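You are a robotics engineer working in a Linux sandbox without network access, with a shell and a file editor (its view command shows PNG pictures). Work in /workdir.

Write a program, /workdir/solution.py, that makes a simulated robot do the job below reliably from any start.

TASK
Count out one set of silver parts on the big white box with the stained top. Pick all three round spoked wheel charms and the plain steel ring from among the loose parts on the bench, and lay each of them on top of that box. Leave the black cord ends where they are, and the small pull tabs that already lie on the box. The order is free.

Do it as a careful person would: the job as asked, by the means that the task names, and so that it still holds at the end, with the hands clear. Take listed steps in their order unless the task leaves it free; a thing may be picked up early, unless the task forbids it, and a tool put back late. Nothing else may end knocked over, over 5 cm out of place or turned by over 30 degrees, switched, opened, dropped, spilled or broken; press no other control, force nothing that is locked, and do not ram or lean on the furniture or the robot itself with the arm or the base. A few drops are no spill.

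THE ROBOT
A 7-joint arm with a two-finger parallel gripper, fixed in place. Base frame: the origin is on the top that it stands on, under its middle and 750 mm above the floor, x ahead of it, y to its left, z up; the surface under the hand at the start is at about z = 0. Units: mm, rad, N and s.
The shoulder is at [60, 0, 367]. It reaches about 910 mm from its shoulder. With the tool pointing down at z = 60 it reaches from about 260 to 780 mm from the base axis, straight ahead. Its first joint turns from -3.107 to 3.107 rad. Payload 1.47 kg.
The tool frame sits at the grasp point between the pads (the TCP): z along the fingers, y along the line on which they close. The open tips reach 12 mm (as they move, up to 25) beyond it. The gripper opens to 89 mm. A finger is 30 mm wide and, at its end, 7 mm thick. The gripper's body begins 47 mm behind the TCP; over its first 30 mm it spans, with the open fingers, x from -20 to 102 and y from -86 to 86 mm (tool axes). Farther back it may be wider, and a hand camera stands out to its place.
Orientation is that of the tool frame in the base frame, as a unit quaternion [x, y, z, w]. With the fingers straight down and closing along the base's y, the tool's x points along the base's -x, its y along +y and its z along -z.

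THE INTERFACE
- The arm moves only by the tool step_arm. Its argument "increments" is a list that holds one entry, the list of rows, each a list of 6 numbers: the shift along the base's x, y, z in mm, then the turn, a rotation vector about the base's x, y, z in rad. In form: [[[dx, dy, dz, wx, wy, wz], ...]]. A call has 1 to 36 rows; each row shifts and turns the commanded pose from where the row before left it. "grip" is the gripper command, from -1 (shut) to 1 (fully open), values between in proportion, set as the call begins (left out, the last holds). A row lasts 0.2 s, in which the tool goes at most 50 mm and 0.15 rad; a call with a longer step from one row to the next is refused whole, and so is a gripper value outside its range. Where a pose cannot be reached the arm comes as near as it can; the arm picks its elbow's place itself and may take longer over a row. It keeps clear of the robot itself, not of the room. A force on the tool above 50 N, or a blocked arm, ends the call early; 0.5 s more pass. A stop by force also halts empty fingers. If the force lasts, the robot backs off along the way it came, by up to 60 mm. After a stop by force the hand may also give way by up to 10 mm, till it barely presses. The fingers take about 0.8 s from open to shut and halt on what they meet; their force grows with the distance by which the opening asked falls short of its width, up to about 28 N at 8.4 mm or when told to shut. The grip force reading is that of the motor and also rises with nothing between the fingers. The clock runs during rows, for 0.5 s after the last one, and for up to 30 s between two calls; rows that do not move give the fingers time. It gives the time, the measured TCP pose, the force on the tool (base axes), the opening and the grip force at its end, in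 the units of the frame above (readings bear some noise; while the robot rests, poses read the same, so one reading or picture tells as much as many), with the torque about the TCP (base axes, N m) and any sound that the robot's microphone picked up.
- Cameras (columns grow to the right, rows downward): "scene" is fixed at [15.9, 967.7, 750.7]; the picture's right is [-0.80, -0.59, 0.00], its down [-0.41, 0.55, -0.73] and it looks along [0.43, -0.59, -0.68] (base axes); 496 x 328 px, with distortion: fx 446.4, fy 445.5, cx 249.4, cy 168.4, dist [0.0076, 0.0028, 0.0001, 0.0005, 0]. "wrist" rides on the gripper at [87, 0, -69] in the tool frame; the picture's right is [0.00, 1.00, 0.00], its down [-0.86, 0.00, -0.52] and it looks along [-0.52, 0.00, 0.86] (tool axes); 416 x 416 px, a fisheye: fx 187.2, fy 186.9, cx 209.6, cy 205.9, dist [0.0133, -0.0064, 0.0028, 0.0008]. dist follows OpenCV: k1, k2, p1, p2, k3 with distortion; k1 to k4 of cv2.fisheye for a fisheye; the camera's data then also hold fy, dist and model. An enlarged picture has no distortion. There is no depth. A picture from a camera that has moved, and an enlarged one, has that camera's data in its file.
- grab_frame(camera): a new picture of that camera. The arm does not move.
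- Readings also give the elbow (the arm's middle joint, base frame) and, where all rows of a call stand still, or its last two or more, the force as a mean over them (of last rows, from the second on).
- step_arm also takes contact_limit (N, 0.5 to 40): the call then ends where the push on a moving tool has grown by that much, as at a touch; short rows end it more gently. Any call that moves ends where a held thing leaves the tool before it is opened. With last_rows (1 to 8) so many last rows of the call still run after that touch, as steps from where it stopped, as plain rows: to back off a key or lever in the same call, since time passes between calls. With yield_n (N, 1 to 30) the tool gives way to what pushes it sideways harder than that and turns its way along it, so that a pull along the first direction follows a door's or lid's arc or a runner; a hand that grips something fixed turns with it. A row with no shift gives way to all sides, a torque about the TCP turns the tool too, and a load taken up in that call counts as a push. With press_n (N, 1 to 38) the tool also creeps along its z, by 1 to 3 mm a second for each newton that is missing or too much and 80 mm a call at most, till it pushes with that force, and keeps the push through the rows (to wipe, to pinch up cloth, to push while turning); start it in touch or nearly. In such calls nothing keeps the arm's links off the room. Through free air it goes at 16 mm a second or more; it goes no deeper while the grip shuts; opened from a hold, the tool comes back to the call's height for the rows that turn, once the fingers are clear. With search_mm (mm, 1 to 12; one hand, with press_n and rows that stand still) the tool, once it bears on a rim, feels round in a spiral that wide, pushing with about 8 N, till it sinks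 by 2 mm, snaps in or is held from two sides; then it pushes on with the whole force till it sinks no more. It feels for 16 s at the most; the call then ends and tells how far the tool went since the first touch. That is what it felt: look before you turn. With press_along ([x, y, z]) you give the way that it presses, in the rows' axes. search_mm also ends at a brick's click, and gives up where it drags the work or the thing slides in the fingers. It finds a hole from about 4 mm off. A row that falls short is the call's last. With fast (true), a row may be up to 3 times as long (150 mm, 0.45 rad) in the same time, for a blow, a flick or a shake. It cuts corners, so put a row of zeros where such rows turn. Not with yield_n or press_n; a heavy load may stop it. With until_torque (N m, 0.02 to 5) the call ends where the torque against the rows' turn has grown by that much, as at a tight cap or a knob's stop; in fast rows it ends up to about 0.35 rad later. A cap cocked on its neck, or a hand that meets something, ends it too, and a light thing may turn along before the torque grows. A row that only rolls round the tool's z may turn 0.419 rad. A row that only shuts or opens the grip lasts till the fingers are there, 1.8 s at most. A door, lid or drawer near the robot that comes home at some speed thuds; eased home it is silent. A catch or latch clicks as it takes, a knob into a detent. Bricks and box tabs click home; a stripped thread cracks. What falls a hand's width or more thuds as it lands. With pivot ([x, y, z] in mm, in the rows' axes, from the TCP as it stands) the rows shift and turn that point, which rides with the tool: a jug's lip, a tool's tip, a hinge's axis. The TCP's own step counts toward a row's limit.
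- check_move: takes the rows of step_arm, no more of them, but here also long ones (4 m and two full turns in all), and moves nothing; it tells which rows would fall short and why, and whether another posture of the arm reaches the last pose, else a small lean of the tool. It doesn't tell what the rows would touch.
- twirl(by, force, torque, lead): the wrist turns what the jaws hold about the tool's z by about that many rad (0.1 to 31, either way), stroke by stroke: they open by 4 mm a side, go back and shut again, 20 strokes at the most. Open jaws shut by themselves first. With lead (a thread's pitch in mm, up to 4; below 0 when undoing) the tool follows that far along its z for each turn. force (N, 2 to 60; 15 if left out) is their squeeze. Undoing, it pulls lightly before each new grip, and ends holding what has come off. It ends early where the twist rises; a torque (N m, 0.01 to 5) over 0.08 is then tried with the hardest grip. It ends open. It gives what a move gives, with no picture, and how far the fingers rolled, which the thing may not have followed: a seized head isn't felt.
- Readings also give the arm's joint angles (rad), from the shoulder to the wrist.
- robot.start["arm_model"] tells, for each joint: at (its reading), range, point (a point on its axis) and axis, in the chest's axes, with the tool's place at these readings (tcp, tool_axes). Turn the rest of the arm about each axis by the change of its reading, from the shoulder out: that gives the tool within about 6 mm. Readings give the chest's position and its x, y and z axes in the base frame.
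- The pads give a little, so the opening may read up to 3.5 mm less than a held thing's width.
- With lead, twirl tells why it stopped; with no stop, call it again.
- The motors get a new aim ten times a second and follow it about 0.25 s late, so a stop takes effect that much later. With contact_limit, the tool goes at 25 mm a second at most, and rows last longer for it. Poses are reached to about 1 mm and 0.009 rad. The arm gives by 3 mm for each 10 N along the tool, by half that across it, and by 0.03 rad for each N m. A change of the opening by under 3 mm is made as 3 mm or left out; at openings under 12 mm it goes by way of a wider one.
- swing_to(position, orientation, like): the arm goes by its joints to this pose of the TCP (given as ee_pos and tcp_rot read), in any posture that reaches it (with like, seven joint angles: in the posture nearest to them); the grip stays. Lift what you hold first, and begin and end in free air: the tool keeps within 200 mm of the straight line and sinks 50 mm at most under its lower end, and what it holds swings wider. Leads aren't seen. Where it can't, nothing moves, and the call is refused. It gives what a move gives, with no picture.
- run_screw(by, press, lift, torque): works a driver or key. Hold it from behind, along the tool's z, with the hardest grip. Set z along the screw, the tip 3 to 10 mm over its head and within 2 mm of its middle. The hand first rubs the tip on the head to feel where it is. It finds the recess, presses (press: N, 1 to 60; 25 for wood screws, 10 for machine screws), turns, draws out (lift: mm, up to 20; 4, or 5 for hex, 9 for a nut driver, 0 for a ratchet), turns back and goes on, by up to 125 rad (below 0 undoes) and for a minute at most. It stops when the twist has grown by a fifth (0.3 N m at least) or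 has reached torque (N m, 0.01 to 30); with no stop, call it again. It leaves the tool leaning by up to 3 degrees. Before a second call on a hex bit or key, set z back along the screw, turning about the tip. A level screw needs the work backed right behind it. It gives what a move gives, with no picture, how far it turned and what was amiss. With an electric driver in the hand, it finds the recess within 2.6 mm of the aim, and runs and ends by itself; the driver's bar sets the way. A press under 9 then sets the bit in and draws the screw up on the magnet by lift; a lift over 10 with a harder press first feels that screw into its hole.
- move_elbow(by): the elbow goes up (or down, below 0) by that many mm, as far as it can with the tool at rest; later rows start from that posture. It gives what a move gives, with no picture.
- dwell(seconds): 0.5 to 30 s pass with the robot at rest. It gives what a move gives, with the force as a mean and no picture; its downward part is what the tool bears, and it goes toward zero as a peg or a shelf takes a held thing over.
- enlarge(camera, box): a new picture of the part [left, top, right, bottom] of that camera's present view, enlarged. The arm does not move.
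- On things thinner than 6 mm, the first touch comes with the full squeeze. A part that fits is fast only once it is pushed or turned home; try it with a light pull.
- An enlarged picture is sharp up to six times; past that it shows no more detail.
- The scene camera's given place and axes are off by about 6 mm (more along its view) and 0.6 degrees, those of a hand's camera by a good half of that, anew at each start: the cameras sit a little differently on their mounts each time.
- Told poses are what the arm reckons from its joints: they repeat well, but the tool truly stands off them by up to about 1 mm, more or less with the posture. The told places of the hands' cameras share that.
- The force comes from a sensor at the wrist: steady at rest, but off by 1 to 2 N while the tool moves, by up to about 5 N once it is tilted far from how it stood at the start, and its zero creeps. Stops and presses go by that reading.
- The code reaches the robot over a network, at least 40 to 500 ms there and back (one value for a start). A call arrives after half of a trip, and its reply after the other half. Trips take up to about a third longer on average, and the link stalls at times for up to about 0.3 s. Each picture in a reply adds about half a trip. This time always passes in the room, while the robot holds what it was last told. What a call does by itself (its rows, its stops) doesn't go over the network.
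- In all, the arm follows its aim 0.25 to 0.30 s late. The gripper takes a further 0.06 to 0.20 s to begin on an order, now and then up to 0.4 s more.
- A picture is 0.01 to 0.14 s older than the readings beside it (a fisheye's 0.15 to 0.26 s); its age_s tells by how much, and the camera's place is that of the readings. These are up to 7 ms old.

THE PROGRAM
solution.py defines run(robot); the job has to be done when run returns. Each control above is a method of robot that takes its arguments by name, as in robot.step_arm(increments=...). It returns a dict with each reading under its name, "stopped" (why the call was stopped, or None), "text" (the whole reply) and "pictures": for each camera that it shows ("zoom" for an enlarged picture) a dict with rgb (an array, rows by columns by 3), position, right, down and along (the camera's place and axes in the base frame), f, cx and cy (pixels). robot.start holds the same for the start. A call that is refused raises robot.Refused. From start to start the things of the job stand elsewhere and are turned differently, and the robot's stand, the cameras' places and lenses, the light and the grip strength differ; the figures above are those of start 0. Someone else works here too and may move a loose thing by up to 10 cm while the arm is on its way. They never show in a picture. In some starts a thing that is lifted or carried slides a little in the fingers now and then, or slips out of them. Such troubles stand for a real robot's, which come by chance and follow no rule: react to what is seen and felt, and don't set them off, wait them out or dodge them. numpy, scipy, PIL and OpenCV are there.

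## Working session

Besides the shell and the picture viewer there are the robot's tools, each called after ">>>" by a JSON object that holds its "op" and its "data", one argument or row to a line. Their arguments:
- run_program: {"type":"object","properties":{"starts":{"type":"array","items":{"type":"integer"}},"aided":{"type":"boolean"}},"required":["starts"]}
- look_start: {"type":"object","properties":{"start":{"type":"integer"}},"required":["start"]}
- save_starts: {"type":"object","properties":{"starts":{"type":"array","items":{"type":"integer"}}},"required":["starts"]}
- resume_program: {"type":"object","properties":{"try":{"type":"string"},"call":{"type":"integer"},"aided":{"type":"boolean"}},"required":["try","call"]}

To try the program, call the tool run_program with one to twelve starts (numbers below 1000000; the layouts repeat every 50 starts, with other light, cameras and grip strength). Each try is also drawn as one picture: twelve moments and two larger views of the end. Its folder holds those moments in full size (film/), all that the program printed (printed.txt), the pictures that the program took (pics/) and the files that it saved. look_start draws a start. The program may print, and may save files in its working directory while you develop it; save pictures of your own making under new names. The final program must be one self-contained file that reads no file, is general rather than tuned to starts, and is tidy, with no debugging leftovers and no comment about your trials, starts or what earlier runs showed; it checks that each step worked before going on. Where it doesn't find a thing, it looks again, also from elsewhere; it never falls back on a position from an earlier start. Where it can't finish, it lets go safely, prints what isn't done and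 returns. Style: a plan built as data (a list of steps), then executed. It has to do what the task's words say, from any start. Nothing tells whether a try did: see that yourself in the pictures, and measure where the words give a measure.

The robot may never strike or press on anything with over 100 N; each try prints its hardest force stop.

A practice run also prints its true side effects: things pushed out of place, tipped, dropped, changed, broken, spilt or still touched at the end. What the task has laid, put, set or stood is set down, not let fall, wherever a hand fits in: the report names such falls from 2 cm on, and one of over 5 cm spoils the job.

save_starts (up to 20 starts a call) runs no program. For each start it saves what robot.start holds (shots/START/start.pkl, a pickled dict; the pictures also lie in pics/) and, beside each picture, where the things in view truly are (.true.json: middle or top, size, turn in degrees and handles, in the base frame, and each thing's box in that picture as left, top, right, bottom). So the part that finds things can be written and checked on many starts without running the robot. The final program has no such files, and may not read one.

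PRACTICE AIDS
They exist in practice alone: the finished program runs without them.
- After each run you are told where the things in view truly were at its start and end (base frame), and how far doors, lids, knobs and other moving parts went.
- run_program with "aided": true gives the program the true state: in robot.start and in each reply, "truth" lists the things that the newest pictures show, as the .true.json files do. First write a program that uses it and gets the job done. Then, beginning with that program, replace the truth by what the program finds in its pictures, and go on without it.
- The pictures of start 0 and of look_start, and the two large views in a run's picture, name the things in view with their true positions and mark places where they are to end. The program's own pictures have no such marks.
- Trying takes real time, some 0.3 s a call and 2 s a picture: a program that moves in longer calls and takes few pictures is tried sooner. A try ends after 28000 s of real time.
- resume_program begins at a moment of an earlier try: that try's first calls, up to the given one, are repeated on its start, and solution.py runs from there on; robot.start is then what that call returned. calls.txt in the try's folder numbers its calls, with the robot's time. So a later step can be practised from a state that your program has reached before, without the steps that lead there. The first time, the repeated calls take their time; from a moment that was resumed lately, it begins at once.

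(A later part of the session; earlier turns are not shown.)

```bash
cd /workdir; sed -n 1,420p dev/main.py
```

```text
"""Lay the three wheel charms and the steel ring on top of the stained white box.

Lengths are in mm and angles in rad, in the base frame. A hand pose is the array
[x, y, z, yaw, lean]: the middle of the fingertips, the heading of the hand's camera side,
and how far the fingers point out towards that side.
"""
from collections import namedtuple
from copy import copy
from functools import lru_cache, partial
from itertools import cycle, islice, product

import cv2
import numpy as np
from scipy import ndimage, optimize
from scipy.spatial.transform import Rotation

CHARM, RING, CORD_END = "wheel charm", "steel ring", "cord end"
WANTED = {RING: 1, CHARM: 3}
RADIUS = {CHARM: 16.5, RING: 11.5, CORD_END: 12.0}
LEAST_SCORE = {CHARM: 0.33, RING: 0.42}
PART_HEIGHT = 4.0
BENCH, BOX_TOP = 0.0, 90.0
BOX_SIZE = np.array([300.0, 240.0])
BOX_BORDER = 15.0          # parts have to lie wholly inside this border of the top
CLUTTER_HEIGHT = 145.0     # taken for whatever is neither bare bench nor the box
CLUTTER_OVERHANG = 0.45    # how far its walls may lean out unseen, for each mm of height
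LAYER_STEP = 55.0          # the clutter is mapped at the bench and at two heights this far apart

SHOULDER = np.array([60.0, 0.0, 367.0])
WRIST_REACH = 642.0
WRIST_BACK, WRIST_ASIDE = 270.7, 76.0  # the wrist joint's place from the fingertips
WRIST_ROOM = 120.0, 55.0   # beside and below it, for the forearm
MAX_TWIST = 2.8
STRIDE, TURN = 46.0, 0.13  # in one row
FULL_GAP = 88.9
TIP = 24.0                 # from the TCP to the fingertips
HALF_FINGER = 15.0
CAMERA_OFFSET = 87.0       # from the fingers' axis
TRAVEL_HEIGHT = 180.0
SURVEY_HEIGHT = 260.0
BOX_VIEW_HEIGHT = 300.0
NEAR = 25.0                # height of the last look before a touch
LIFT = 16.0                # parts are carried this low, so that a slip does no harm
BRUSH_HEIGHT = 13.0        # above all that lies flat, below the top of a part that stands on its edge
WALL_ZONE = 25.0           # nearer to the box than this, no finger gets behind such a part
PATCH = 145.0              # the radius of bench that one look takes in
SEARCH_RANGE = 480.0       # from the box, by way of bare bench
GRASP_PLAY, RELEASE_PLAY = 14.0, 10.0
PULL_GAP = 2 * RADIUS[CHARM] + GRASP_PLAY
LEANS = np.radians([15, 20, 25, 30, 36, 44, 52, 60])  # for working with the fingertips near a wall or far out
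PRESS_GAP = {CHARM: 0.0, RING: 12.0}             # a ring is slid by one fingertip in its hole, since two would wedge
PRESS_ASIDE = {CHARM: [0.0], RING: [-9.5, 9.5]}  # from the middle of the hand to what bears on the part
CALIBRATION_STANCES = [(-2.3, (0, 0)), (-0.8, (0, 110)), (-0.8, (0, -110)),  # twist, and shift in the hand's axes
                       (0.8, (80, 0)), (0.8, (-110, 0)), (2.3, (0, 0))]

Thing = namedtuple("Thing", "kind xy level score")
Step = namedtuple("Step", "name act done tries vital", defaults=[False])
# The gap kept from walls, the share of unseen overhang allowed for, and the least height for passing over small things
Care = namedtuple("Care", "margin overhang headroom", defaults=[6.0, 1.0, LIFT + PART_HEIGHT])
ROOMY, WARY, TIGHT, BY_FEEL, OVER_THINGS = Care(20.0), Care(), Care(2.0), Care(-2.0, 0.25), Care(headroom=LIFT - 2)


class Setback(Exception):
    """A move or a look did not turn out as it should have."""


# ---------------------------------------------------------------- geometry

def length(vectors):
    return np.linalg.norm(vectors, axis=-1)


def heading(angle):
    return np.stack([np.cos(angle), np.sin(angle)], -1)


def turned(angle):
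    return np.array([heading(angle), heading(angle + np.pi / 2)]).T


def around(count):
    return heading(np.arange(count) * 2 * np.pi / count)


def azimuth(xy):
    return np.arctan2(xy[..., 1] - SHOULDER[1], xy[..., 0] - SHOULDER[0])


def stretch(xy):
    return length(xy[..., :2] - SHOULDER[:2])


def at_height(xy, z):
    return np.concatenate([xy, np.full(xy.shape[:-1] + (1,), z)], -1)


def outside_box(box, xy):
    """How far these points lie outside the box's outline; negative inside it."""
    beyond = np.abs((xy - box[:2]) @ turned(box[2])) - BOX_SIZE / 2
    return length(np.maximum(beyond, 0)) + np.minimum(beyond.max(-1), 0)


def nearest_wall(box, xy):
    """The point on the box's outline that is nearest to xy, and the direction in which that wall faces."""
    offset = (xy - box[:2]) @ turned(box[2])
    side = (np.abs(offset) - BOX_SIZE / 2).argmax()
    shares = (offset / (BOX_SIZE / 2)).clip(-1, 1)
    shares[side] = np.sign(shares[side])
    return box_points(box, shares), shares[side] * turned(box[2])[:, side]


def box_points(box, shares):
    """Points of the box's top, given as shares from -1 to 1 of its length and width."""
    return box[:2] + (np.asarray(shares) * BOX_SIZE / 2) @ turned(box[2]).T


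def tool_axes(poses):
    """The tool's x, y and z axes as columns."""
    c, s = np.cos(poses[..., 3]), np.sin(poses[..., 3])
    up, out = np.cos(poses[..., 4]), np.sin(poses[..., 4])
    rows = [[c * up, s, c * out], [s * up, -c, s * out], [out, 0 * c, -up]]
    return np.stack([np.stack(row, -1) for row in rows], -2)


def resting(xy, level, yaw, lean=0.0):
    """The pose in which the fingertips just touch that level."""
    return np.array([*xy, level + HALF_FINGER * abs(np.sin(lean)), yaw, lean])


def shifted(poses, xy=(0, 0), up=0.0):
    return poses + [*xy, up, 0, 0]


def backed(poses, height):
    """The poses drawn back along the fingers, though never on a shallow slope, until they are at least that high."""
    fingers = tool_axes(poses)[..., 2]
    run = -fingers[..., :2] / np.maximum(-fingers[..., 2:], length(fingers[..., :2])[..., None] / 0.6)
    rise = np.maximum(height - poses[..., 2:3], 0)
    return np.concatenate([poses[..., :2] + run * rise, poses[..., 2:3] + rise, poses[..., 3:]], -1)


def sampled(poses, step, turn):
    path = [poses[0]]
    for a, b in zip(poses, poses[1:]):
        count = int(max(length((b - a)[:3]) / step, length((b - a)[3:]) / turn)) + 1
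        path.extend(np.linspace(a, b, count + 1)[1:])


def wrist_place(poses):
    fingers = tool_axes(poses)[..., 2]
    outward = at_height(heading(azimuth(poses)), 0.0)
    outward -= fingers * (outward * fingers).sum(-1, keepdims=True)
    return poses[..., :3] - WRIST_BACK * fingers - WRIST_ASIDE * outward / length(outward)[..., None]


def in_reach(poses):
    wrist = wrist_place(poses)
    return ((length(wrist - SHOULDER) <= WRIST_REACH) & (stretch(wrist) >= 130)
            & (np.abs(poses[..., 3] - azimuth(poses)) <= MAX_TWIST))


def drawn_in(pose):
    """The pose, moved towards the shoulder until it is well within reach."""
    outward = heading(azimuth(pose))
    while stretch(pose) > 500 and not in_reach(shifted(pose, 10 * outward)):
        pose = shifted(pose, -10 * outward)
    return pose


def viewpoint(xy, height, twist=0.0, lean=0.0):
    """The pose within reach that comes nearest to holding the fingertips above xy."""
    pose = np.array([*xy, height, azimuth(xy) + twist, lean])
    return drawn_in(shifted(pose, heading(azimuth(xy)) * max(300 - stretch(xy), 0)))


@lru_cache
def hand_skin(gap, load):
    """Points on the hand, and on a held disc of radius load, in tool axes from the fingertips."""
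    half, knuckle = gap / 2, 62 + 0.27 * gap
    fingers = [(0, 15, half + 7, 6), (12, 15, half + 9, 10), (25, 17, half + 20, 14),
               (38, 20, (half + 20 + knuckle) / 2, 14), (50, 20, knuckle, 14), (70, 20, knuckle, 14)]
    cuts = [(depth, -wide, wide, side * half, side * outer, pitch)
            for depth, wide, outer, pitch in fingers for side in (1, -1)]
    cuts += [(depth, back, front, -wide, wide, 18) for depth, back, front, wide in
             [(54, -25, 25, 52), (80, -31, 31, 52), (105, -37, 37, 52), (140, -37, 37, 52), (174, -55, 55, 55),
              (101, -58, -37, 25), (139, -58, -37, 25), (69, 72, 107, 14), (93, 37, 107, 14), (117, 37, 107, 14)]]
    points = [(x, y, -depth) for depth, x0, x1, y0, y1, pitch in cuts
              for x in np.linspace(x0, x1, int(abs(x1 - x0) / pitch) + 2)
              for y in np.linspace(y0, y1, int(abs(y1 - y0) / pitch) + 2) if x in (x0, x1) or y in (y0, y1)]
    return np.vstack([points, at_height(load * around(12), -PART_HEIGHT / 2)])


# ---------------------------------------------------------------- pictures

class Grid:
    """A level square of cells; the first index runs along x, the second along y."""

    def __init__(self, centre, half, pitch):
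        self.pitch = pitch
        self.corner = np.asarray(centre, float) - half
        steps = np.arange(0.0, 2 * half + pitch / 2, pitch)
        self.xy = self.corner + np.stack(np.meshgrid(steps, steps, indexing="ij"), -1)

    def read(self, layer, xy):
        at = (np.asarray(xy) - self.corner) / self.pitch
        return ndimage.map_coordinates(layer, at.reshape(-1, 2).T, order=1, mode="nearest").reshape(at.shape[:-1])

    def distance(self, mask):
        """Each cell's distance from the mask; negative inside it."""
        return (ndimage.distance_transform_edt(~mask) - ndimage.distance_transform_edt(mask)) * self.pitch

    def morph(self, mask, operation, radius):
        size = 2 * round(radius / self.pitch) + 1
        disc = cv2.getStructuringElement(cv2.MORPH_ELLIPSE, (size, size))
        return cv2.morphologyEx(mask.astype(np.uint8), operation, disc) > 0


class View:
    """A picture and its camera, corrected by a mounting error (shift and turn in the camera's axes)."""

    def __init__(self, picture, mount_error=np.zeros(6), mask_hand=False):
        self.picture, self.mask_hand = picture, mask_hand
        axes = np.array([picture[k] for k in ("right", "down", "along")], float).T
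        self.place = picture["position"] + axes @ mount_error[:3]
        self.axes = axes @ Rotation.from_rotvec(mount_error[3:]).as_matrix()

    def swung(self, pivot, turn):
        """The same picture as if its camera had been swung about the pivot by that rotation vector."""
        view, rotation = copy(self), Rotation.from_rotvec(turn).as_matrix()
        view.place, view.axes = pivot + rotation @ (self.place - pivot), rotation @ self.axes
        return view

    def local(self, points):
        return (points - self.place) @ self.axes

    def on_level(self, local, z):
        ray = self.axes @ local
        return (self.place + ray * (z - self.place[2]) / ray[2])[:2]

    def moved_along_rays(self, xy, z, new_z):
        return self.place[:2] + (xy - self.place[:2]) * (self.place[2] - new_z) / (self.place[2] - z)

    def pixels(self, local):
        camera = self.picture
        side = length(local[..., :2]) + 1e-9
        k = camera.get("dist", np.zeros(4))
        if camera.get("model") == "fisheye":
            r = np.arctan2(side, local[..., 2])
            r = r * np.polyval([k[3], k[2], k[1], k[0], 1], r * r)
        else:
            r = side / np.maximum(local[..., 2], 1e-3)
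            r = r * np.polyval([k[1], k[0], 1], np.minimum(r * r, 2))
        focal = [camera["f"], camera.get("fy", camera["f"])]
        return local[..., :2] * (r / side)[..., None] * focal + [camera["cx"], camera["cy"]]

    def shows(self, points):
        local = self.local(points)
        uv = self.pixels(local)
        seen = ((uv >= 1) & (uv <= np.array(self.picture["rgb"].shape[1::-1]) - 2)).all(-1)
        seen &= local[..., 2] > 0.5 * length(local)
        return seen & (local[..., 1] < 0.06 * local[..., 2]) if self.mask_hand else seen

    def from_above(self, grid, z):
        """The level z as seen from straight above, and which of its cells the picture shows."""
        points = at_height(grid.xy, z)
        uv = self.pixels(self.local(points)).clip(-9, 9999).astype(np.float32)
        top = cv2.remap(self.picture["rgb"].astype(np.float32), uv, None, cv2.INTER_LINEAR,
                        borderMode=cv2.BORDER_REPLICATE)
        return top + 4, self.shows(points)


def white_balanced(top, seen):
    shade = top.mean(-1)
    return top / np.median(top[seen & (shade >= np.percentile(shade[seen], 60))], axis=0)


def edge_field(top, pitch, blur, faint):
    """Edge directions as doubled angles, of length near 1 wherever the contrast per mm beats faint."""
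    gx, gy = np.gradient(cv2.GaussianBlur(np.log(top), (0, 0), blur / pitch), pitch, axis=(0, 1))
    field = ((gx + 1j * gy) ** 2).mean(-1)
    return field / (np.abs(field) + faint ** 2)


def match(layer, kernel):
    """The mean agreement of the layer with the kernel laid on each cell."""
    kernel = kernel / np.abs(kernel).sum()
    sides = (np.real, np.imag) if np.iscomplexobj(layer) else (np.real,)
    return sum(cv2.filter2D(side(layer).astype(np.float32), -1, side(kernel).astype(np.float32),
                            borderType=cv2.BORDER_CONSTANT) for side in sides)


def distinct(things):
    """One finding for each place: a charm's rim or a cord end's outline can also pass for a ring."""
    kept = []
    for thing in sorted(things, key=lambda thing: ((CHARM, CORD_END, RING).index(thing.kind), -thing.score)):
        if all(length(thing.xy - other.xy) > 15 for other in kept):
            kept.append(thing)
    return kept


def find_parts(view, centre, radius, level):
    """The charms and rings near centre, known by their circular edges and a charm's spokes."""
    grid = Grid(centre, radius + 20, 0.5)
    top, seen = view.from_above(grid, level + PART_HEIGHT / 2)
    field = edge_field(top, grid.pitch, 0.45, 0.03) * seen
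    offset = Grid((0, 0), 18, grid.pitch).xy @ [1, 1j]
    distance, angle = np.abs(offset), np.angle(offset)

    def circling(inner, outer, sectors):
        band = (distance >= inner) & (distance <= outer)
        sector = np.floor((angle + np.pi) / (2 * np.pi) * sectors) % sectors
        each = np.sort([match(field, (band & (sector == k)) * np.exp(2j * angle)) for k in range(sectors)], axis=0)
        return (each.mean(0) + each[:2].mean(0)) / 2

    scores = {CHARM: 0.6 * circling(12, 17.5, 6) - 0.5 * circling(4.5, 9, 1), RING: circling(7.5, 12.2, 6)}
    shade, parts = top.mean(-1), []
    for kind, score in scores.items():
        peaks = (score == ndimage.maximum_filter(score, 25)) & (score > LEAST_SCORE[kind]) & seen
        for peak in zip(*np.nonzero(peaks)):
            away = length(grid.xy - grid.xy[peak])
            is_glare = shade[away < 5].mean() > 1.15 * np.percentile(shade[(away > 14) & (away < 17)], 75)
            if kind == CHARM or not is_glare:
                weight = np.maximum(score - 0.8 * score[peak], 0) * (away < 4)
                parts.append(Thing(kind, np.tensordot(weight, grid.xy, 2) / weight.sum(), level, float(score[peak])))
    return [part for part in distinct(parts) if length(part.xy - centre) <= radius]


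def find_cord_ends(view, centre, radius):
    """The small black lumps on the bench near centre."""
    grid = Grid(centre, radius + 20, 1.0)
    top, seen = view.from_above(grid, BENCH + PART_HEIGHT)
    shade = cv2.GaussianBlur(top.mean(-1), (0, 0), 1)
    dark = grid.morph(seen & (shade < 0.42 * ndimage.grey_closing(shade, 25)), cv2.MORPH_OPEN, 2)
    labels, count = ndimage.label(dark)
    lumps = [grid.xy[labels == k + 1] for k in range(count)]
    return [Thing(CORD_END, cells.mean(0), BENCH, 1.0) for cells in lumps
            if 50 < len(cells) < 500 and length(cells.mean(0) - centre) <= radius]


def find_upright_parts(view, centre, radius):
    """The middle and the facing of each dull oblong near centre that may be a part standing on its edge."""
    grid = Grid(centre, radius + 60, 1.0)
    top, seen = view.from_above(grid, BENCH + BRUSH_HEIGHT)
    shade = cv2.GaussianBlur(top.min(-1), (0, 0), 0.8)
    dark = shade < 0.72 * ndimage.grey_closing(cv2.medianBlur(shade, 5), 35)
    dark &= shade < 0.8 * cv2.medianBlur(shade.clip(0, 255).astype(np.uint8), 51)
    offset, widened = Grid((0, 0), 28, grid.pitch).xy, np.uint8(grid.morph(dark | ~seen, cv2.MORPH_DILATE, 1))
    for normal in around(120)[:60]:  # long straight marks are joints in the bench
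        line = (np.abs(offset @ normal) < 0.5) & (length(offset) <= 28)
        dark &= cv2.morphologyEx(widened, cv2.MORPH_OPEN, np.uint8(line)) == 0
    labels, count = ndimage.label(grid.morph(grid.morph(dark, cv2.MORPH_OPEN, 1), cv2.MORPH_CLOSE, 5))
    for blob in (labels == k + 1 for k in range(count)):
        cells, colour = grid.xy[blob], top[blob].mean(0)
        if len(cells) > 90 and colour.max() < 1.6 * colour.min() and length(cells.mean(0) - centre) <= radius:
            across, along = np.linalg.eigh(np.cov(cells.T))[1].T
            if 22 <= np.ptp(cells @ along) <= 45:
                yield cells.mean(0), across


def find_leaning_parts(view, foot, facing, radius):
    """The parts that stand close before a wall or lean on it: they show as round in planes tilted up against it."""
    pivot, parts = at_height(foot + 10 * facing, BRUSH_HEIGHT), []
    for tilt in np.radians([50, 70, 90]):
        square_on = view.swung(pivot, tilt * np.cross(at_height(facing, 0.0), [0, 0, 1]))
        for part in find_parts(square_on, pivot[:2], radius, pivot[2] - PART_HEIGHT / 2):
            xy = view.on_level(square_on.local(at_height(part.xy, pivot[2])), RADIUS[part.kind] * np.sin(tilt))
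            parts.append(part._replace(xy=xy, level=BENCH))
    return [part for part in distinct(parts) if -4 < (part.xy - foot) @ facing < WALL_ZONE]


def find_tabs(view, box, centre, radius):
    """Points of the box's top that are greyer or far sharper than the stain around them."""
    grid = Grid(centre, radius, 1.0)
    top, seen = view.from_above(grid, BOX_TOP + 1)
    brown = cv2.GaussianBlur(np.log(top[..., 0] / top[..., 2]), (0, 0), 2)[::2, ::2]
    gx, gy = np.gradient(cv2.GaussianBlur(np.log(top.mean(-1)), (0, 0), 0.8))
    sharp = np.sqrt(cv2.GaussianBlur(gx ** 2 + gy ** 2, (0, 0), 2.5))[::2, ::2]
    tab = (ndimage.median_filter(brown, 17) - brown > 0.07) | (sharp > 2.4 * ndimage.median_filter(sharp, 17) + 0.01)
    tab &= (seen & (outside_box(box, grid.xy) < -BOX_BORDER))[::2, ::2]
    return grid.xy[::2, ::2][ndimage.binary_opening(tab, np.ones((2, 2)))]


def find_bare_bench(view, grid, box):
    """The cells in which this view shows pale, colourless bench, or only a small thing lying on it."""
    top, seen = view.from_above(grid, BENCH)
    seen &= length(grid.xy - view.place[:2]) < 1.6 * view.place[2]
    for z in np.linspace(BENCH, BOX_TOP, 5):
        seen &= outside_box(box, view.moved_along_rays(grid.xy, BENCH, z)) > 0
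    top = white_balanced(top, seen)
    shade = top.mean(-1)
    tint = top / shade[..., None] - 1
    bare = seen & (shade > 0.42) & (length(tint) < 0.13) & (tint[..., 2] - tint[..., 0] < 0.17 * shade)
    bare = grid.morph(grid.morph(bare, cv2.MORPH_OPEN, 12), cv2.MORPH_CLOSE, 20)
    return grid.morph(bare, cv2.MORPH_OPEN, 32)


def spot_box(view, centre, radius):
    """The pose (x, y, turn) at which a pale rectangle of the box's size most clearly has a brown middle, or None."""
    grid = Grid(centre, radius, 6.0)
    top, seen = view.from_above(grid, BOX_TOP)
    top = white_balanced(top, seen)
    shade = top.mean(-1)
    brown = ((top[..., 0] - top[..., 2]) / shade).clip(-0.3, 0.3)
    pale = seen & (shade > 0.3)
    field = edge_field(top, grid.pitch, 4.0, 0.006) * seen
    offset = Grid((0, 0), 180, grid.pitch).xy
    candidates = []
    for turn in np.radians(np.arange(0, 180, 3)):
        beyond = np.abs(offset @ turned(turn)) - BOX_SIZE / 2
        out = beyond.max(-1)
        edges = (np.abs(out) < 5) * np.where(beyond[..., 0] > beyond[..., 1], 1, -1) * np.exp(2j * turn)
        stain = (match(brown, out < -65) - match(brown, (out < -8) & (out > -35))) / 0.06
        score = match(field, edges).clip(0) * stain.clip(0, 1) * match(pale, out < -8) ** 4
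        best = np.unravel_index(score.argmax(), score.shape)
        candidates.append((score[best], np.array([*grid.xy[best], turn])))
    score, box = max(candidates, key=lambda candidate: candidate[0])
    return box if score > 0.3 else None
```

```bash
cd /workdir; sed -n 420,800p dev/main.py
```

```text
def fit_box(view, guess):
    """The guess moved onto the edges of the box's top, or None unless all four of them show."""
    grid = Grid(guess[:2], 240, 1.0)
    top, seen = view.from_above(grid, BOX_TOP)
    field = ndimage.gaussian_filter(edge_field(top, grid.pitch, 1.2, 0.02) * seen, 1.2)
    normals, offsets, shifts = around(4), np.arange(-40, 41), np.arange(-30, 30.1, 0.5)
    outline = normals[:, None] + np.linspace(-0.88, 0.88, 60)[:, None] * normals[:, None, ::-1]
    lines = outline + offsets[:, None, None, None] * normals[:, None] / (BOX_SIZE / 2)
    fits = []
    for turn in guess[2] + np.radians(np.arange(-5, 5.1, 0.2)):
        across = np.exp(2j * turn) * (normals @ [1, 1j])[:, None] ** 2
        profiles = (grid.read(field, box_points(np.r_[guess[:2], turn], lines)) * across.conj()).real.mean(-1).T
        for scale in np.linspace(0.94, 1.06, 25):  # an error in the camera's height changes the apparent size
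            grown = (scale - 1) * BOX_SIZE / 2
            pairs = np.array([[np.interp(grown[k] + side * shifts, offsets, profiles[k + 1 - side]) for side in (1, -1)]
                              for k in (0, 1)])
            best = pairs.sum(1).argmax(1)
            middle = guess[:2] + turned(turn) @ shifts[best]
            fits.append((pairs[(0, 1), :, best], np.r_[view.place[:2] + (middle - view.place[:2]) / scale, turn]))
    support, box = max(fits, key=lambda fit: fit[0].sum())
    return box if support.min() > 0.15 and support.mean() > 0.45 else None


def fit_mount(sightings):
    """The hand camera's mounting error that makes sightings (picture, ray, z) of one point agree, and their spread."""
    def scatter(error):
        places = np.array([View(picture, error).on_level(ray, z) for picture, ray, z in sightings])
        return (places - places.mean(0)).ravel()

    usual = np.array([3.0, 3.0, 6.0, 0.006, 0.006, 0.006])
    error = optimize.least_squares(lambda e: np.r_[scatter(e) / 0.5, e / usual], np.zeros(6), x_scale=usual).x
    return error, np.abs(scatter(error)).max()


# ---------------------------------------------------------------- what is known, and the moves it allows

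class World:
    def __init__(self):
        self.grid = Grid(SHOULDER[:2], 1000, 4.0)
        self.mount_error = None
        self.box = None
        self.bench_pictures = []
        self.bare = np.zeros(self.grid.xy.shape[:2], bool)
        self.layers = np.zeros(self.bare.shape + (3,))
        self.searched = np.zeros_like(self.bare)
        self.things = []
        self.tabs = np.empty((0, 2))
        self.presses = []

    def hand_view(self, picture, mask_hand=True):
        return View(picture, np.zeros(6) if self.mount_error is None else self.mount_error, mask_hand)

    def map_bench(self, picture):
        """Redraw the bare bench and the clutter from the latest wide pictures; what a camera saw through is free."""
        grid = self.grid
        self.bench_pictures = [*self.bench_pictures, picture][-12:]
        views = [self.hand_view(each) for each in self.bench_pictures]
        masks = [find_bare_bench(view, grid, self.box) for view in views]
        under_parts = [length(grid.xy - part.xy) < RADIUS[part.kind] + 2
                       for part in self.things if part.level == BENCH and part.kind in WANTED]
        self.bare = np.any(masks + under_parts, 0)
        from_box = outside_box(self.box, grid.xy)
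        layers = [grid.distance(grid.morph(~self.bare & (from_box > 16), cv2.MORPH_OPEN, 8))]
        for z in (LAYER_STEP, 2 * LAYER_STEP):
            clutter = (layers[0] < CLUTTER_OVERHANG * z) & (from_box > 3)
            doubtful = clutter & (layers[0] > 0)
            clutter[doubtful] = ~np.any([grid.read(mask * 1.0, view.moved_along_rays(grid.xy[doubtful], z, BENCH)) > 0.7
                                         for view, mask in zip(views, masks)], 0)
            layers.append(grid.distance(clutter))
        self.layers = np.dstack(layers)

    def room(self, xy, z=CLUTTER_HEIGHT):
        """The level distance from the clutter at that height."""
        cells = np.moveaxis((xy - self.grid.corner) / self.grid.pitch, -1, 0)
        at = np.reshape(np.broadcast_arrays(*cells, z / LAYER_STEP), (3, -1))
        return ndimage.map_coordinates(self.layers, at, order=1, mode="nearest").reshape(cells.shape[1:])

    def note_bench(self, view, centre, radius):
        """Replace what was known of this patch of bench by what the view shows."""
        found = distinct(find_parts(view, centre, radius, BENCH) + find_cord_ends(view, centre, radius))
        found = [thing for thing in found if self.room(thing.xy, BENCH) > 0
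                 and outside_box(self.box, thing.xy) > (RADIUS[thing.kind] - 4 if thing.kind in WANTED else 0)]

        def covered(xy):
            return (length(xy - centre) < radius - 10) & view.shows(at_height(xy, BENCH))

        self.things = found + [old for old in self.things if old.level != BENCH or not (
            covered(old.xy) or any(length(old.xy - new.xy) < 20 for new in found))]
        self.searched |= covered(self.grid.xy)
        for part in found:  # a part that seems to reach a little into the box shows where its wall really is
            overlap = RADIUS[part.kind] - outside_box(self.box, part.xy)
            if part.kind in WANTED and overlap > 0:
                self.box[:2] -= overlap * nearest_wall(self.box, part.xy)[1]

    def note_box_top(self, views):
        """Replace what was known of the box's top by what these (view, centre, radius) show."""
        self.things = [thing for thing in self.things if thing.level == BENCH]
        parts = [part for view, centre, radius in views for part in find_parts(view, centre, radius, BOX_TOP)]
        self.things += [part for part in distinct(parts) if outside_box(self.box, part.xy) < 0]
        self.tabs = np.vstack([find_tabs(view, self.box, centre, radius) for view, centre, radius in views])
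        for thing in self.things:
            self.tabs = self.tabs[length(self.tabs - thing.xy) > RADIUS[thing.kind] + 6]

    def forget(self, thing):
        self.things = [other for other in self.things if other is not thing]

    def is_laid(self, part):
        return part.level == BOX_TOP and outside_box(self.box, part.xy) <= -RADIUS[part.kind] - BOX_BORDER

    def count_on_box(self):
        return sum(thing.level == BOX_TOP for thing in self.things)

    def has_found_all(self):
        return all(sum(thing.kind == kind for thing in self.things) >= count for kind, count in WANTED.items())

    def has_laid(self, kind, count):
        return sum(thing.kind == kind and self.is_laid(thing) for thing in self.things) >= count

    def next_patch(self, focus):
        """The middle of the patch of unsearched bench that is most worth a look, or None."""
        grid, from_box = self.grid, outside_box(self.box, self.grid.xy)
        near_box = ndimage.binary_dilation(from_box < 100, np.ones((3, 3)), int((SEARCH_RANGE - 100) / grid.pitch),
                                           mask=self.bare)
        near_box &= self.bare & (from_box < SEARCH_RANGE) & (stretch(grid.xy) < 850) & (length(grid.xy) > 250)
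        left = grid.morph(near_box & ~self.searched, cv2.MORPH_OPEN, 8)
        worth = ndimage.uniform_filter(left * np.exp(-length(grid.xy - focus) / 250), int(200 / grid.pitch))
        worth *= near_box & (self.room(grid.xy, BENCH) > 80) & (from_box > 50) & (grid.distance(left) < 100)
        return grid.xy[np.unravel_index(worth.argmax(), worth.shape)] if left.any() and worth.max() > 1e-5 else None

    def viewing_twist(self, xy, liked):
        """The twist of the hand, near the liked one, at which its camera does not look at xy across a wall."""
        twists = np.linspace(-2.6, 2.6, 15)
        cameras = xy + CAMERA_OFFSET * heading(azimuth(xy) + twists)
        room = np.minimum(self.room(cameras), outside_box(self.box, cameras))
        return twists[(np.minimum(room, 40) - 8 * np.abs(twists - liked)).argmax()]

    def from_others(self, xy, level, part):
        """How far these points are from all small things on that level but the part."""
        discs = [(*thing.xy, RADIUS[thing.kind]) for thing in self.things if thing.level == level and thing is not part]
        discs = np.array(discs + [(*tab, 2) for tab in self.tabs[::3] if level == BOX_TOP]).reshape(-1, 3)
        return (length(xy[..., None, :] - discs[:, :2]) - discs[:, 2]).min(-1, initial=999)

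    def free_bench(self, xy):
        """How far this point of the bench is from everything known to stand or lie on it."""
        return min(self.room(xy, BENCH), outside_box(self.box, xy), self.from_others(xy, BENCH, None))

    def clearance(self, poses, part, gap, load=0.0, care=WARY):
        """The room to spare around the hand in each pose; negative where it is too near something or out of reach."""
        skin = hand_skin(gap, load)
        points = poses[..., None, :3] + skin @ np.swapaxes(tool_axes(poses), -1, -2)
        xy, z = points[..., :2], points[..., 2]
        lowest = z + 1 - np.minimum(-0.3 * skin[:, 2], WARY.margin)  # only the fingertips may touch down
        spare = np.maximum(self.room(xy, z * care.overhang), z - CLUTTER_HEIGHT)
        spare = np.where(lowest < BOX_TOP, np.minimum(spare, outside_box(self.box, xy)), spare) - care.margin
        for level, height in ((BENCH, care.headroom), (BOX_TOP, PART_HEIGHT + 2)):
            low = (z > level - 2) & (z < level + height)
            spare[low] = np.minimum(spare[low], self.from_others(xy[low], level, part) - 2)
        wrist = wrist_place(poses)
        wrist_is_free = (self.room(wrist[..., :2]) > WRIST_ROOM[0]) | (wrist[..., 2] - CLUTTER_HEIGHT > WRIST_ROOM[1])
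        return np.where(in_reach(poses) & wrist_is_free & (lowest.min(-1) > BENCH), spare.min(-1), -99)

    def way_down_clearance(self, poses, level, part, gap, care=WARY):
        """The least clearance on the way down along the fingers to each pose."""
        spare = np.full(len(poses), np.inf)
        for height in (0, 15, 35, 60, 90, 120, TRAVEL_HEIGHT):
            clear = spare > 0
            stage = backed(poses[clear], min(level + height, TRAVEL_HEIGHT))
            spare[clear] = np.minimum(spare[clear], self.clearance(stage, part, gap, care=care))
        return spare

    def plan_grasp(self, part, liked_yaw, care):
        """An upright pose in which the open fingers stand on the bench on both sides of the part, or None."""
        yaws = liked_yaw + np.radians(np.arange(-225, 226, 15))
        poses = np.array([resting(part.xy, BENCH, yaw) for yaw in yaws])
        spare = self.way_down_clearance(poses, BENCH, part, 2 * RADIUS[part.kind] + GRASP_PLAY, care)
        merit = np.where(spare > 0, np.minimum(spare, 14) - 2.5 * np.abs(yaws - liked_yaw), -np.inf)
        return poses[merit.argmax()] if spare.max() > 0 else None

    def is_free_spot(self, xy, part):
        """Whether the part would lie on the box at these points well inside the border and apart from all else."""
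        inside = -outside_box(self.box, xy) - BOX_BORDER
        return (inside >= RADIUS[part.kind] + 6) & (self.from_others(xy, BOX_TOP, part) > RADIUS[part.kind] + 7)

    def plan_lay(self, part):
        """The pose in which to let go of the part on the box, leaning no more than the reach asks, or None."""
        spots = box_points(self.box, Grid((0, 0), 160, 5.0).xy / (BOX_SIZE / 2))
        stances = list(product(np.radians([-30, -15, 0, 15, 30]), np.radians(np.arange(0, 40, 3))))
        poses = np.reshape([resting(xy, BOX_TOP, azimuth(xy) + twist, lean)
                            for xy in spots[self.is_free_spot(spots, part)] for twist, lean in stances], (-1, 5))
        poses = poses[in_reach(poses)]
        cost = 400 * poses[:, 4] + 20 * np.abs(poses[:, 3] - azimuth(poses)) + 0.5 * length(poses[:, :2] - part.xy)
        poses, gap = poses[cost.argsort()], 2 * RADIUS[part.kind] + RELEASE_PLAY
        for batch in np.array_split(poses, len(poses) // 200 + 1):
            batch = batch[self.way_down_clearance(batch, BOX_TOP, part, gap) > 1]
            if len(batch):
                return batch[0]
        return None

    def fall_risk(self, xy, part):
        """How readily a part that fell here would roll out of reach, up to the clutter or against another thing."""
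        runs = np.arange(10.0, 201, 10)
        rays = xy + runs[:, None, None] * around(36)
        harm = (stretch(rays) > 830) + 0.5 * (self.room(rays, BENCH) < 20) + (self.from_others(rays, BENCH, part) < 12)
        harm *= np.cumprod(outside_box(self.box, rays) > 0, axis=0)
        return np.average(harm.mean(1), weights=np.exp(-runs / 80))

    def climbs(self, part, end):
        """Each way up from just over the bench to the end pose, with the harm that a slip on it could do."""
        reaches = np.arange(0.0, 260, 4)
        for way, stand_off in product(around(36), (24, 50, 80)):
            from_box = outside_box(self.box, end[:2] + reaches[:, None] * way)
            first = (from_box > RADIUS[part.kind] + stand_off).argmax()
            xy, high_way = end[:2] + reaches[first] * way, reaches[first] - reaches[(from_box > 0).argmax()]
            if first and self.room(xy) > 40:
                risk = 0.1 + self.fall_risk(xy, part)
                for run_up, lean in product((0, 20, 40, 60), np.linspace(end[4], max(end[4], 0.5), 3)):
                    crest = shifted(resting(xy, BOX_TOP, end[3], lean), up=LIFT)
                    foot = shifted(crest, run_up * way, up=BENCH - BOX_TOP)
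                    yield risk * (60 + high_way + 0.5 * run_up + 60 * (lean - end[4])), [foot, crest, end]

    def plan_carry(self, part, grasp, lay):
        """Waypoints that keep the part low over the bench, climb close by the box, and end just over its top."""
        start, end = shifted(grasp, up=LIFT), shifted(lay, up=LIFT)
        radius = RADIUS[part.kind]

        def is_clear(route, care=WARY):
            return self.clearance(sampled(route, 12, 0.12), part, 2 * radius, radius, care).min() > 0

        places = (start[:2] + end[:2]) / 2 + Grid((0, 0), 300, 50.0).xy.reshape(-1, 2)
        detours = [[], *([np.array([*xy, *start[2:]])] for xy in places[self.room(places) > 40])]
        ranked = sorted(self.climbs(part, end), key=lambda climb: climb[0])
        for care in (WARY, OVER_THINGS):
            climbs = list(islice(((risk, climb) for risk, climb in ranked if is_clear(climb, care)), 8))
            routes = [(risk, [start, *detour, *climb]) for risk, climb in climbs for detour in detours]
            for _, route in sorted(routes, key=lambda route: route[0] + 0.5 * len(sampled(route[1], STRIDE, TURN))):
                if is_clear(route[:-2], care):
                    return route
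        return [start, backed(start, TRAVEL_HEIGHT), backed(end, TRAVEL_HEIGHT), end]

    def yaws_at(self, xy):
        """Headings for the hand at this place: square to the box's walls, and all round in small steps."""
        outward = azimuth(xy)
        square_to_box = (self.box[2] - outward + np.arange(4) * np.pi / 2 + np.pi) % (2 * np.pi) - np.pi
        return outward + np.r_[square_to_box, np.radians(np.arange(-156, 157, 12))]

    def plan_topple(self, xy, facing):
        """Where the shut fingertips come down behind a standing part, and the shift that tips it over, or None."""
        ways = sorted((facing, -facing), key=lambda way: -self.free_bench(xy + 25 * way))
        for way, lean, run_up in product(ways, (0.0, *LEANS), (30, 22, 15, 10)):
            starts = np.array([resting(xy - run_up * way, BENCH + BRUSH_HEIGHT, yaw, side * lean)
                               for yaw, side in product(self.yaws_at(xy), (1, -1))])
            shift = (run_up + 15) * way
            spare = np.min([self.way_down_clearance(poses, BENCH, None, 0.0, TIGHT)
                            for poses in (starts, shifted(starts, up=NEAR), shifted(starts, shift))], 0)
            if spare.max() > 0:
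                return starts[spare.argmax()], shift
        return None

    def plan_pull(self, xy):
        """Poses in which the fingers meet the wall astride this place, draw back, and tilt what they hold, or None."""
        foot, facing = nearest_wall(self.box, xy)
        for lean, side, yaw, pull in product(LEANS[1:5], (1, -1), self.yaws_at(xy)[:4], (50, 105)):
            meet = resting(foot + HALF_FINGER * np.cos(lean) * facing, BENCH + 2, yaw, side * lean)
            drawn = shifted(meet, pull * facing, up=4)
            route = [meet, drawn, np.r_[drawn[:4], 0.0]]
            if self.way_down_clearance(sampled(route, 12, 0.12), BENCH, None, PULL_GAP, BY_FEEL).min() > 0:
                return route
        return None

    def pressing_poses(self, part):
        """Poses in which the low edge of the leaning fingertips bears on the part, and how awkward each is."""
        yaws, off_middles = self.yaws_at(part.xy), np.linspace(0, RADIUS[part.kind] - 7, 4)
        poses, awkward = [], []
        for yaw, lean, side, off_middle, aside in product(yaws, LEANS, (1, -1), off_middles, PRESS_ASIDE[part.kind]):
            xy = part.xy + turned(yaw) @ [side * (HALF_FINGER * np.cos(lean) - off_middle), aside]
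            pose = resting(xy, part.level + PART_HEIGHT, yaw, side * lean)
            failed = sum(length((pose - press) * [1, 1, 0, 30, 60]) < 6 for press in self.presses)
            poses.append(pose)
            awkward.append(12 * lean + 0.5 * off_middle + 4 * failed)
        return np.array(poses), np.array(awkward)

    def slide_shifts(self, part):
        """Straight shifts that take the part past all else to a better place, the best first."""
        shifts = (np.arange(20, 161, 20)[:, None, None] * around(24)).reshape(-1, 2)
        goals = part.xy + shifts
        tracks = np.linspace(part.xy, goals, 12)
        room = np.minimum(self.from_others(tracks, part.level, part), np.abs(outside_box(self.box, tracks)))
        fits = room[2:].min(0) >= np.minimum(room[0], RADIUS[part.kind] + 3)
        cost = 0.2 * length(shifts)
        if part.level == BOX_TOP:
            fits &= self.is_free_spot(goals, part)
        else:
            cost += np.maximum([stretch(goals) - 670, 320 - stretch(goals), 95 - self.room(goals),
                                85 - outside_box(self.box, goals), 45 - self.from_others(goals, BENCH, part)], 0).sum(0)
        return shifts[fits][cost[fits].argsort()][:40]

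    def plan_slide(self, part):
        """Where to press on the part with the fingertips and the shift that brings it to a better place, or None."""
        gap, (poses, awkward) = PRESS_GAP[part.kind], self.pressing_poses(part)
        awkward -= np.minimum(self.clearance(poses, part, gap, care=TIGHT), 12)
        pointing = np.sign(poses[:, 4:]) * heading(poses[:, 3])
        for care in (TIGHT, BY_FEEL):
            usable = self.way_down_clearance(poses, part.level, part, gap, care) > 0
            for shift in self.slide_shifts(part):
                cost = awkward + 4 * pointing @ shift / length(shift)  # fingertips pull better than they push
                best = poses[usable][cost[usable].argsort()[:150]]
                clear = self.way_down_clearance(shifted(best, shift), part.level, part, gap, care) > 0
                for share in np.linspace(0, 1, int(length(shift) / 12) + 2)[1:-1]:
                    clear[clear] = self.clearance(shifted(best[clear], share * shift), part, gap, care=care) > 0
                if clear.any():
                    return best[clear][0], shift
        return None


# ---------------------------------------------------------------- the arm

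class Arm:
    def __init__(self, robot):
        self.robot, self.reading = robot, robot.start

    @property
    def rotation(self):
        return Rotation.from_quat(self.reading["tcp_rot"])

    @property
    def pose(self):
        axes = self.rotation.as_matrix()
        tips = self.reading["ee_pos"] + TIP * axes[:, 2]
        yaw = np.arctan2(axes[0, 1], -axes[1, 1])
        full_turns = round((azimuth(tips) - self.reading["joint angles"][6] - yaw) / (2 * np.pi))
        return np.array([*tips, yaw + 2 * np.pi * full_turns, np.arcsin(axes[2, 0])])

    def send(self, rows, **options):
        """Run the rows; returns why they were cut short, or None."""
        for first in range(0, len(rows), 36):
            self.reading = self.robot.step_arm(increments=[rows[first:first + 36].tolist()], **options)
            if self.reading["stopped"]:
                return self.reading["stopped"]
        return None

    def rows(self, poses, step):
        path = sampled([self.pose, *poses], step, TURN)
        axes = tool_axes(path)
        axes[0] = self.rotation.as_matrix()
        turns = Rotation.from_matrix(axes[1:] @ axes[:-1].transpose(0, 2, 1)).as_rotvec()
        return np.hstack([np.diff(path[:, :3] - TIP * axes[..., 2], axis=0), turns])

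    def go(self, *poses, step=STRIDE, **options):
        for waypoints in (poses, poses[-1:]):
            stopped = self.send(self.rows(waypoints, step), **options)
            off = length((self.pose - poses[-1])[:3])
            if stopped or off > 15:
                break
            if off < 5:
                return
        raise Setback(stopped or "the hand did not get there")

    def creep(self, pose):
        """Go slowly, and stop at any touch."""
        self.go(pose, step=5, contact_limit=4)

    def rise(self):
        if self.pose[2] < TRAVEL_HEIGHT - 5:
            self.go(backed(self.pose, TRAVEL_HEIGHT))

    def travel(self, pose):
        """Go up, round the base, and down along the fingers to the pose."""
        self.rise()
        start, above = self.pose, backed(pose, TRAVEL_HEIGHT)
        arc = np.linspace(start, above, 5)
        arc[:, :2] = SHOULDER[:2] + (np.linspace(stretch(start), stretch(above), 5)[:, None]
                                     * heading(np.linspace(azimuth(start), azimuth(above), 5)))
        self.go(*map(drawn_in, arc[1:-1]), above)
        if pose[2] < above[2]:
            self.creep(pose)

    def is_square(self):
        """Whether the elbow stands above the line to the hand, clear of the room and of the joints' ends."""
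        return abs(self.reading["joint angles"][2]) < 0.7
```

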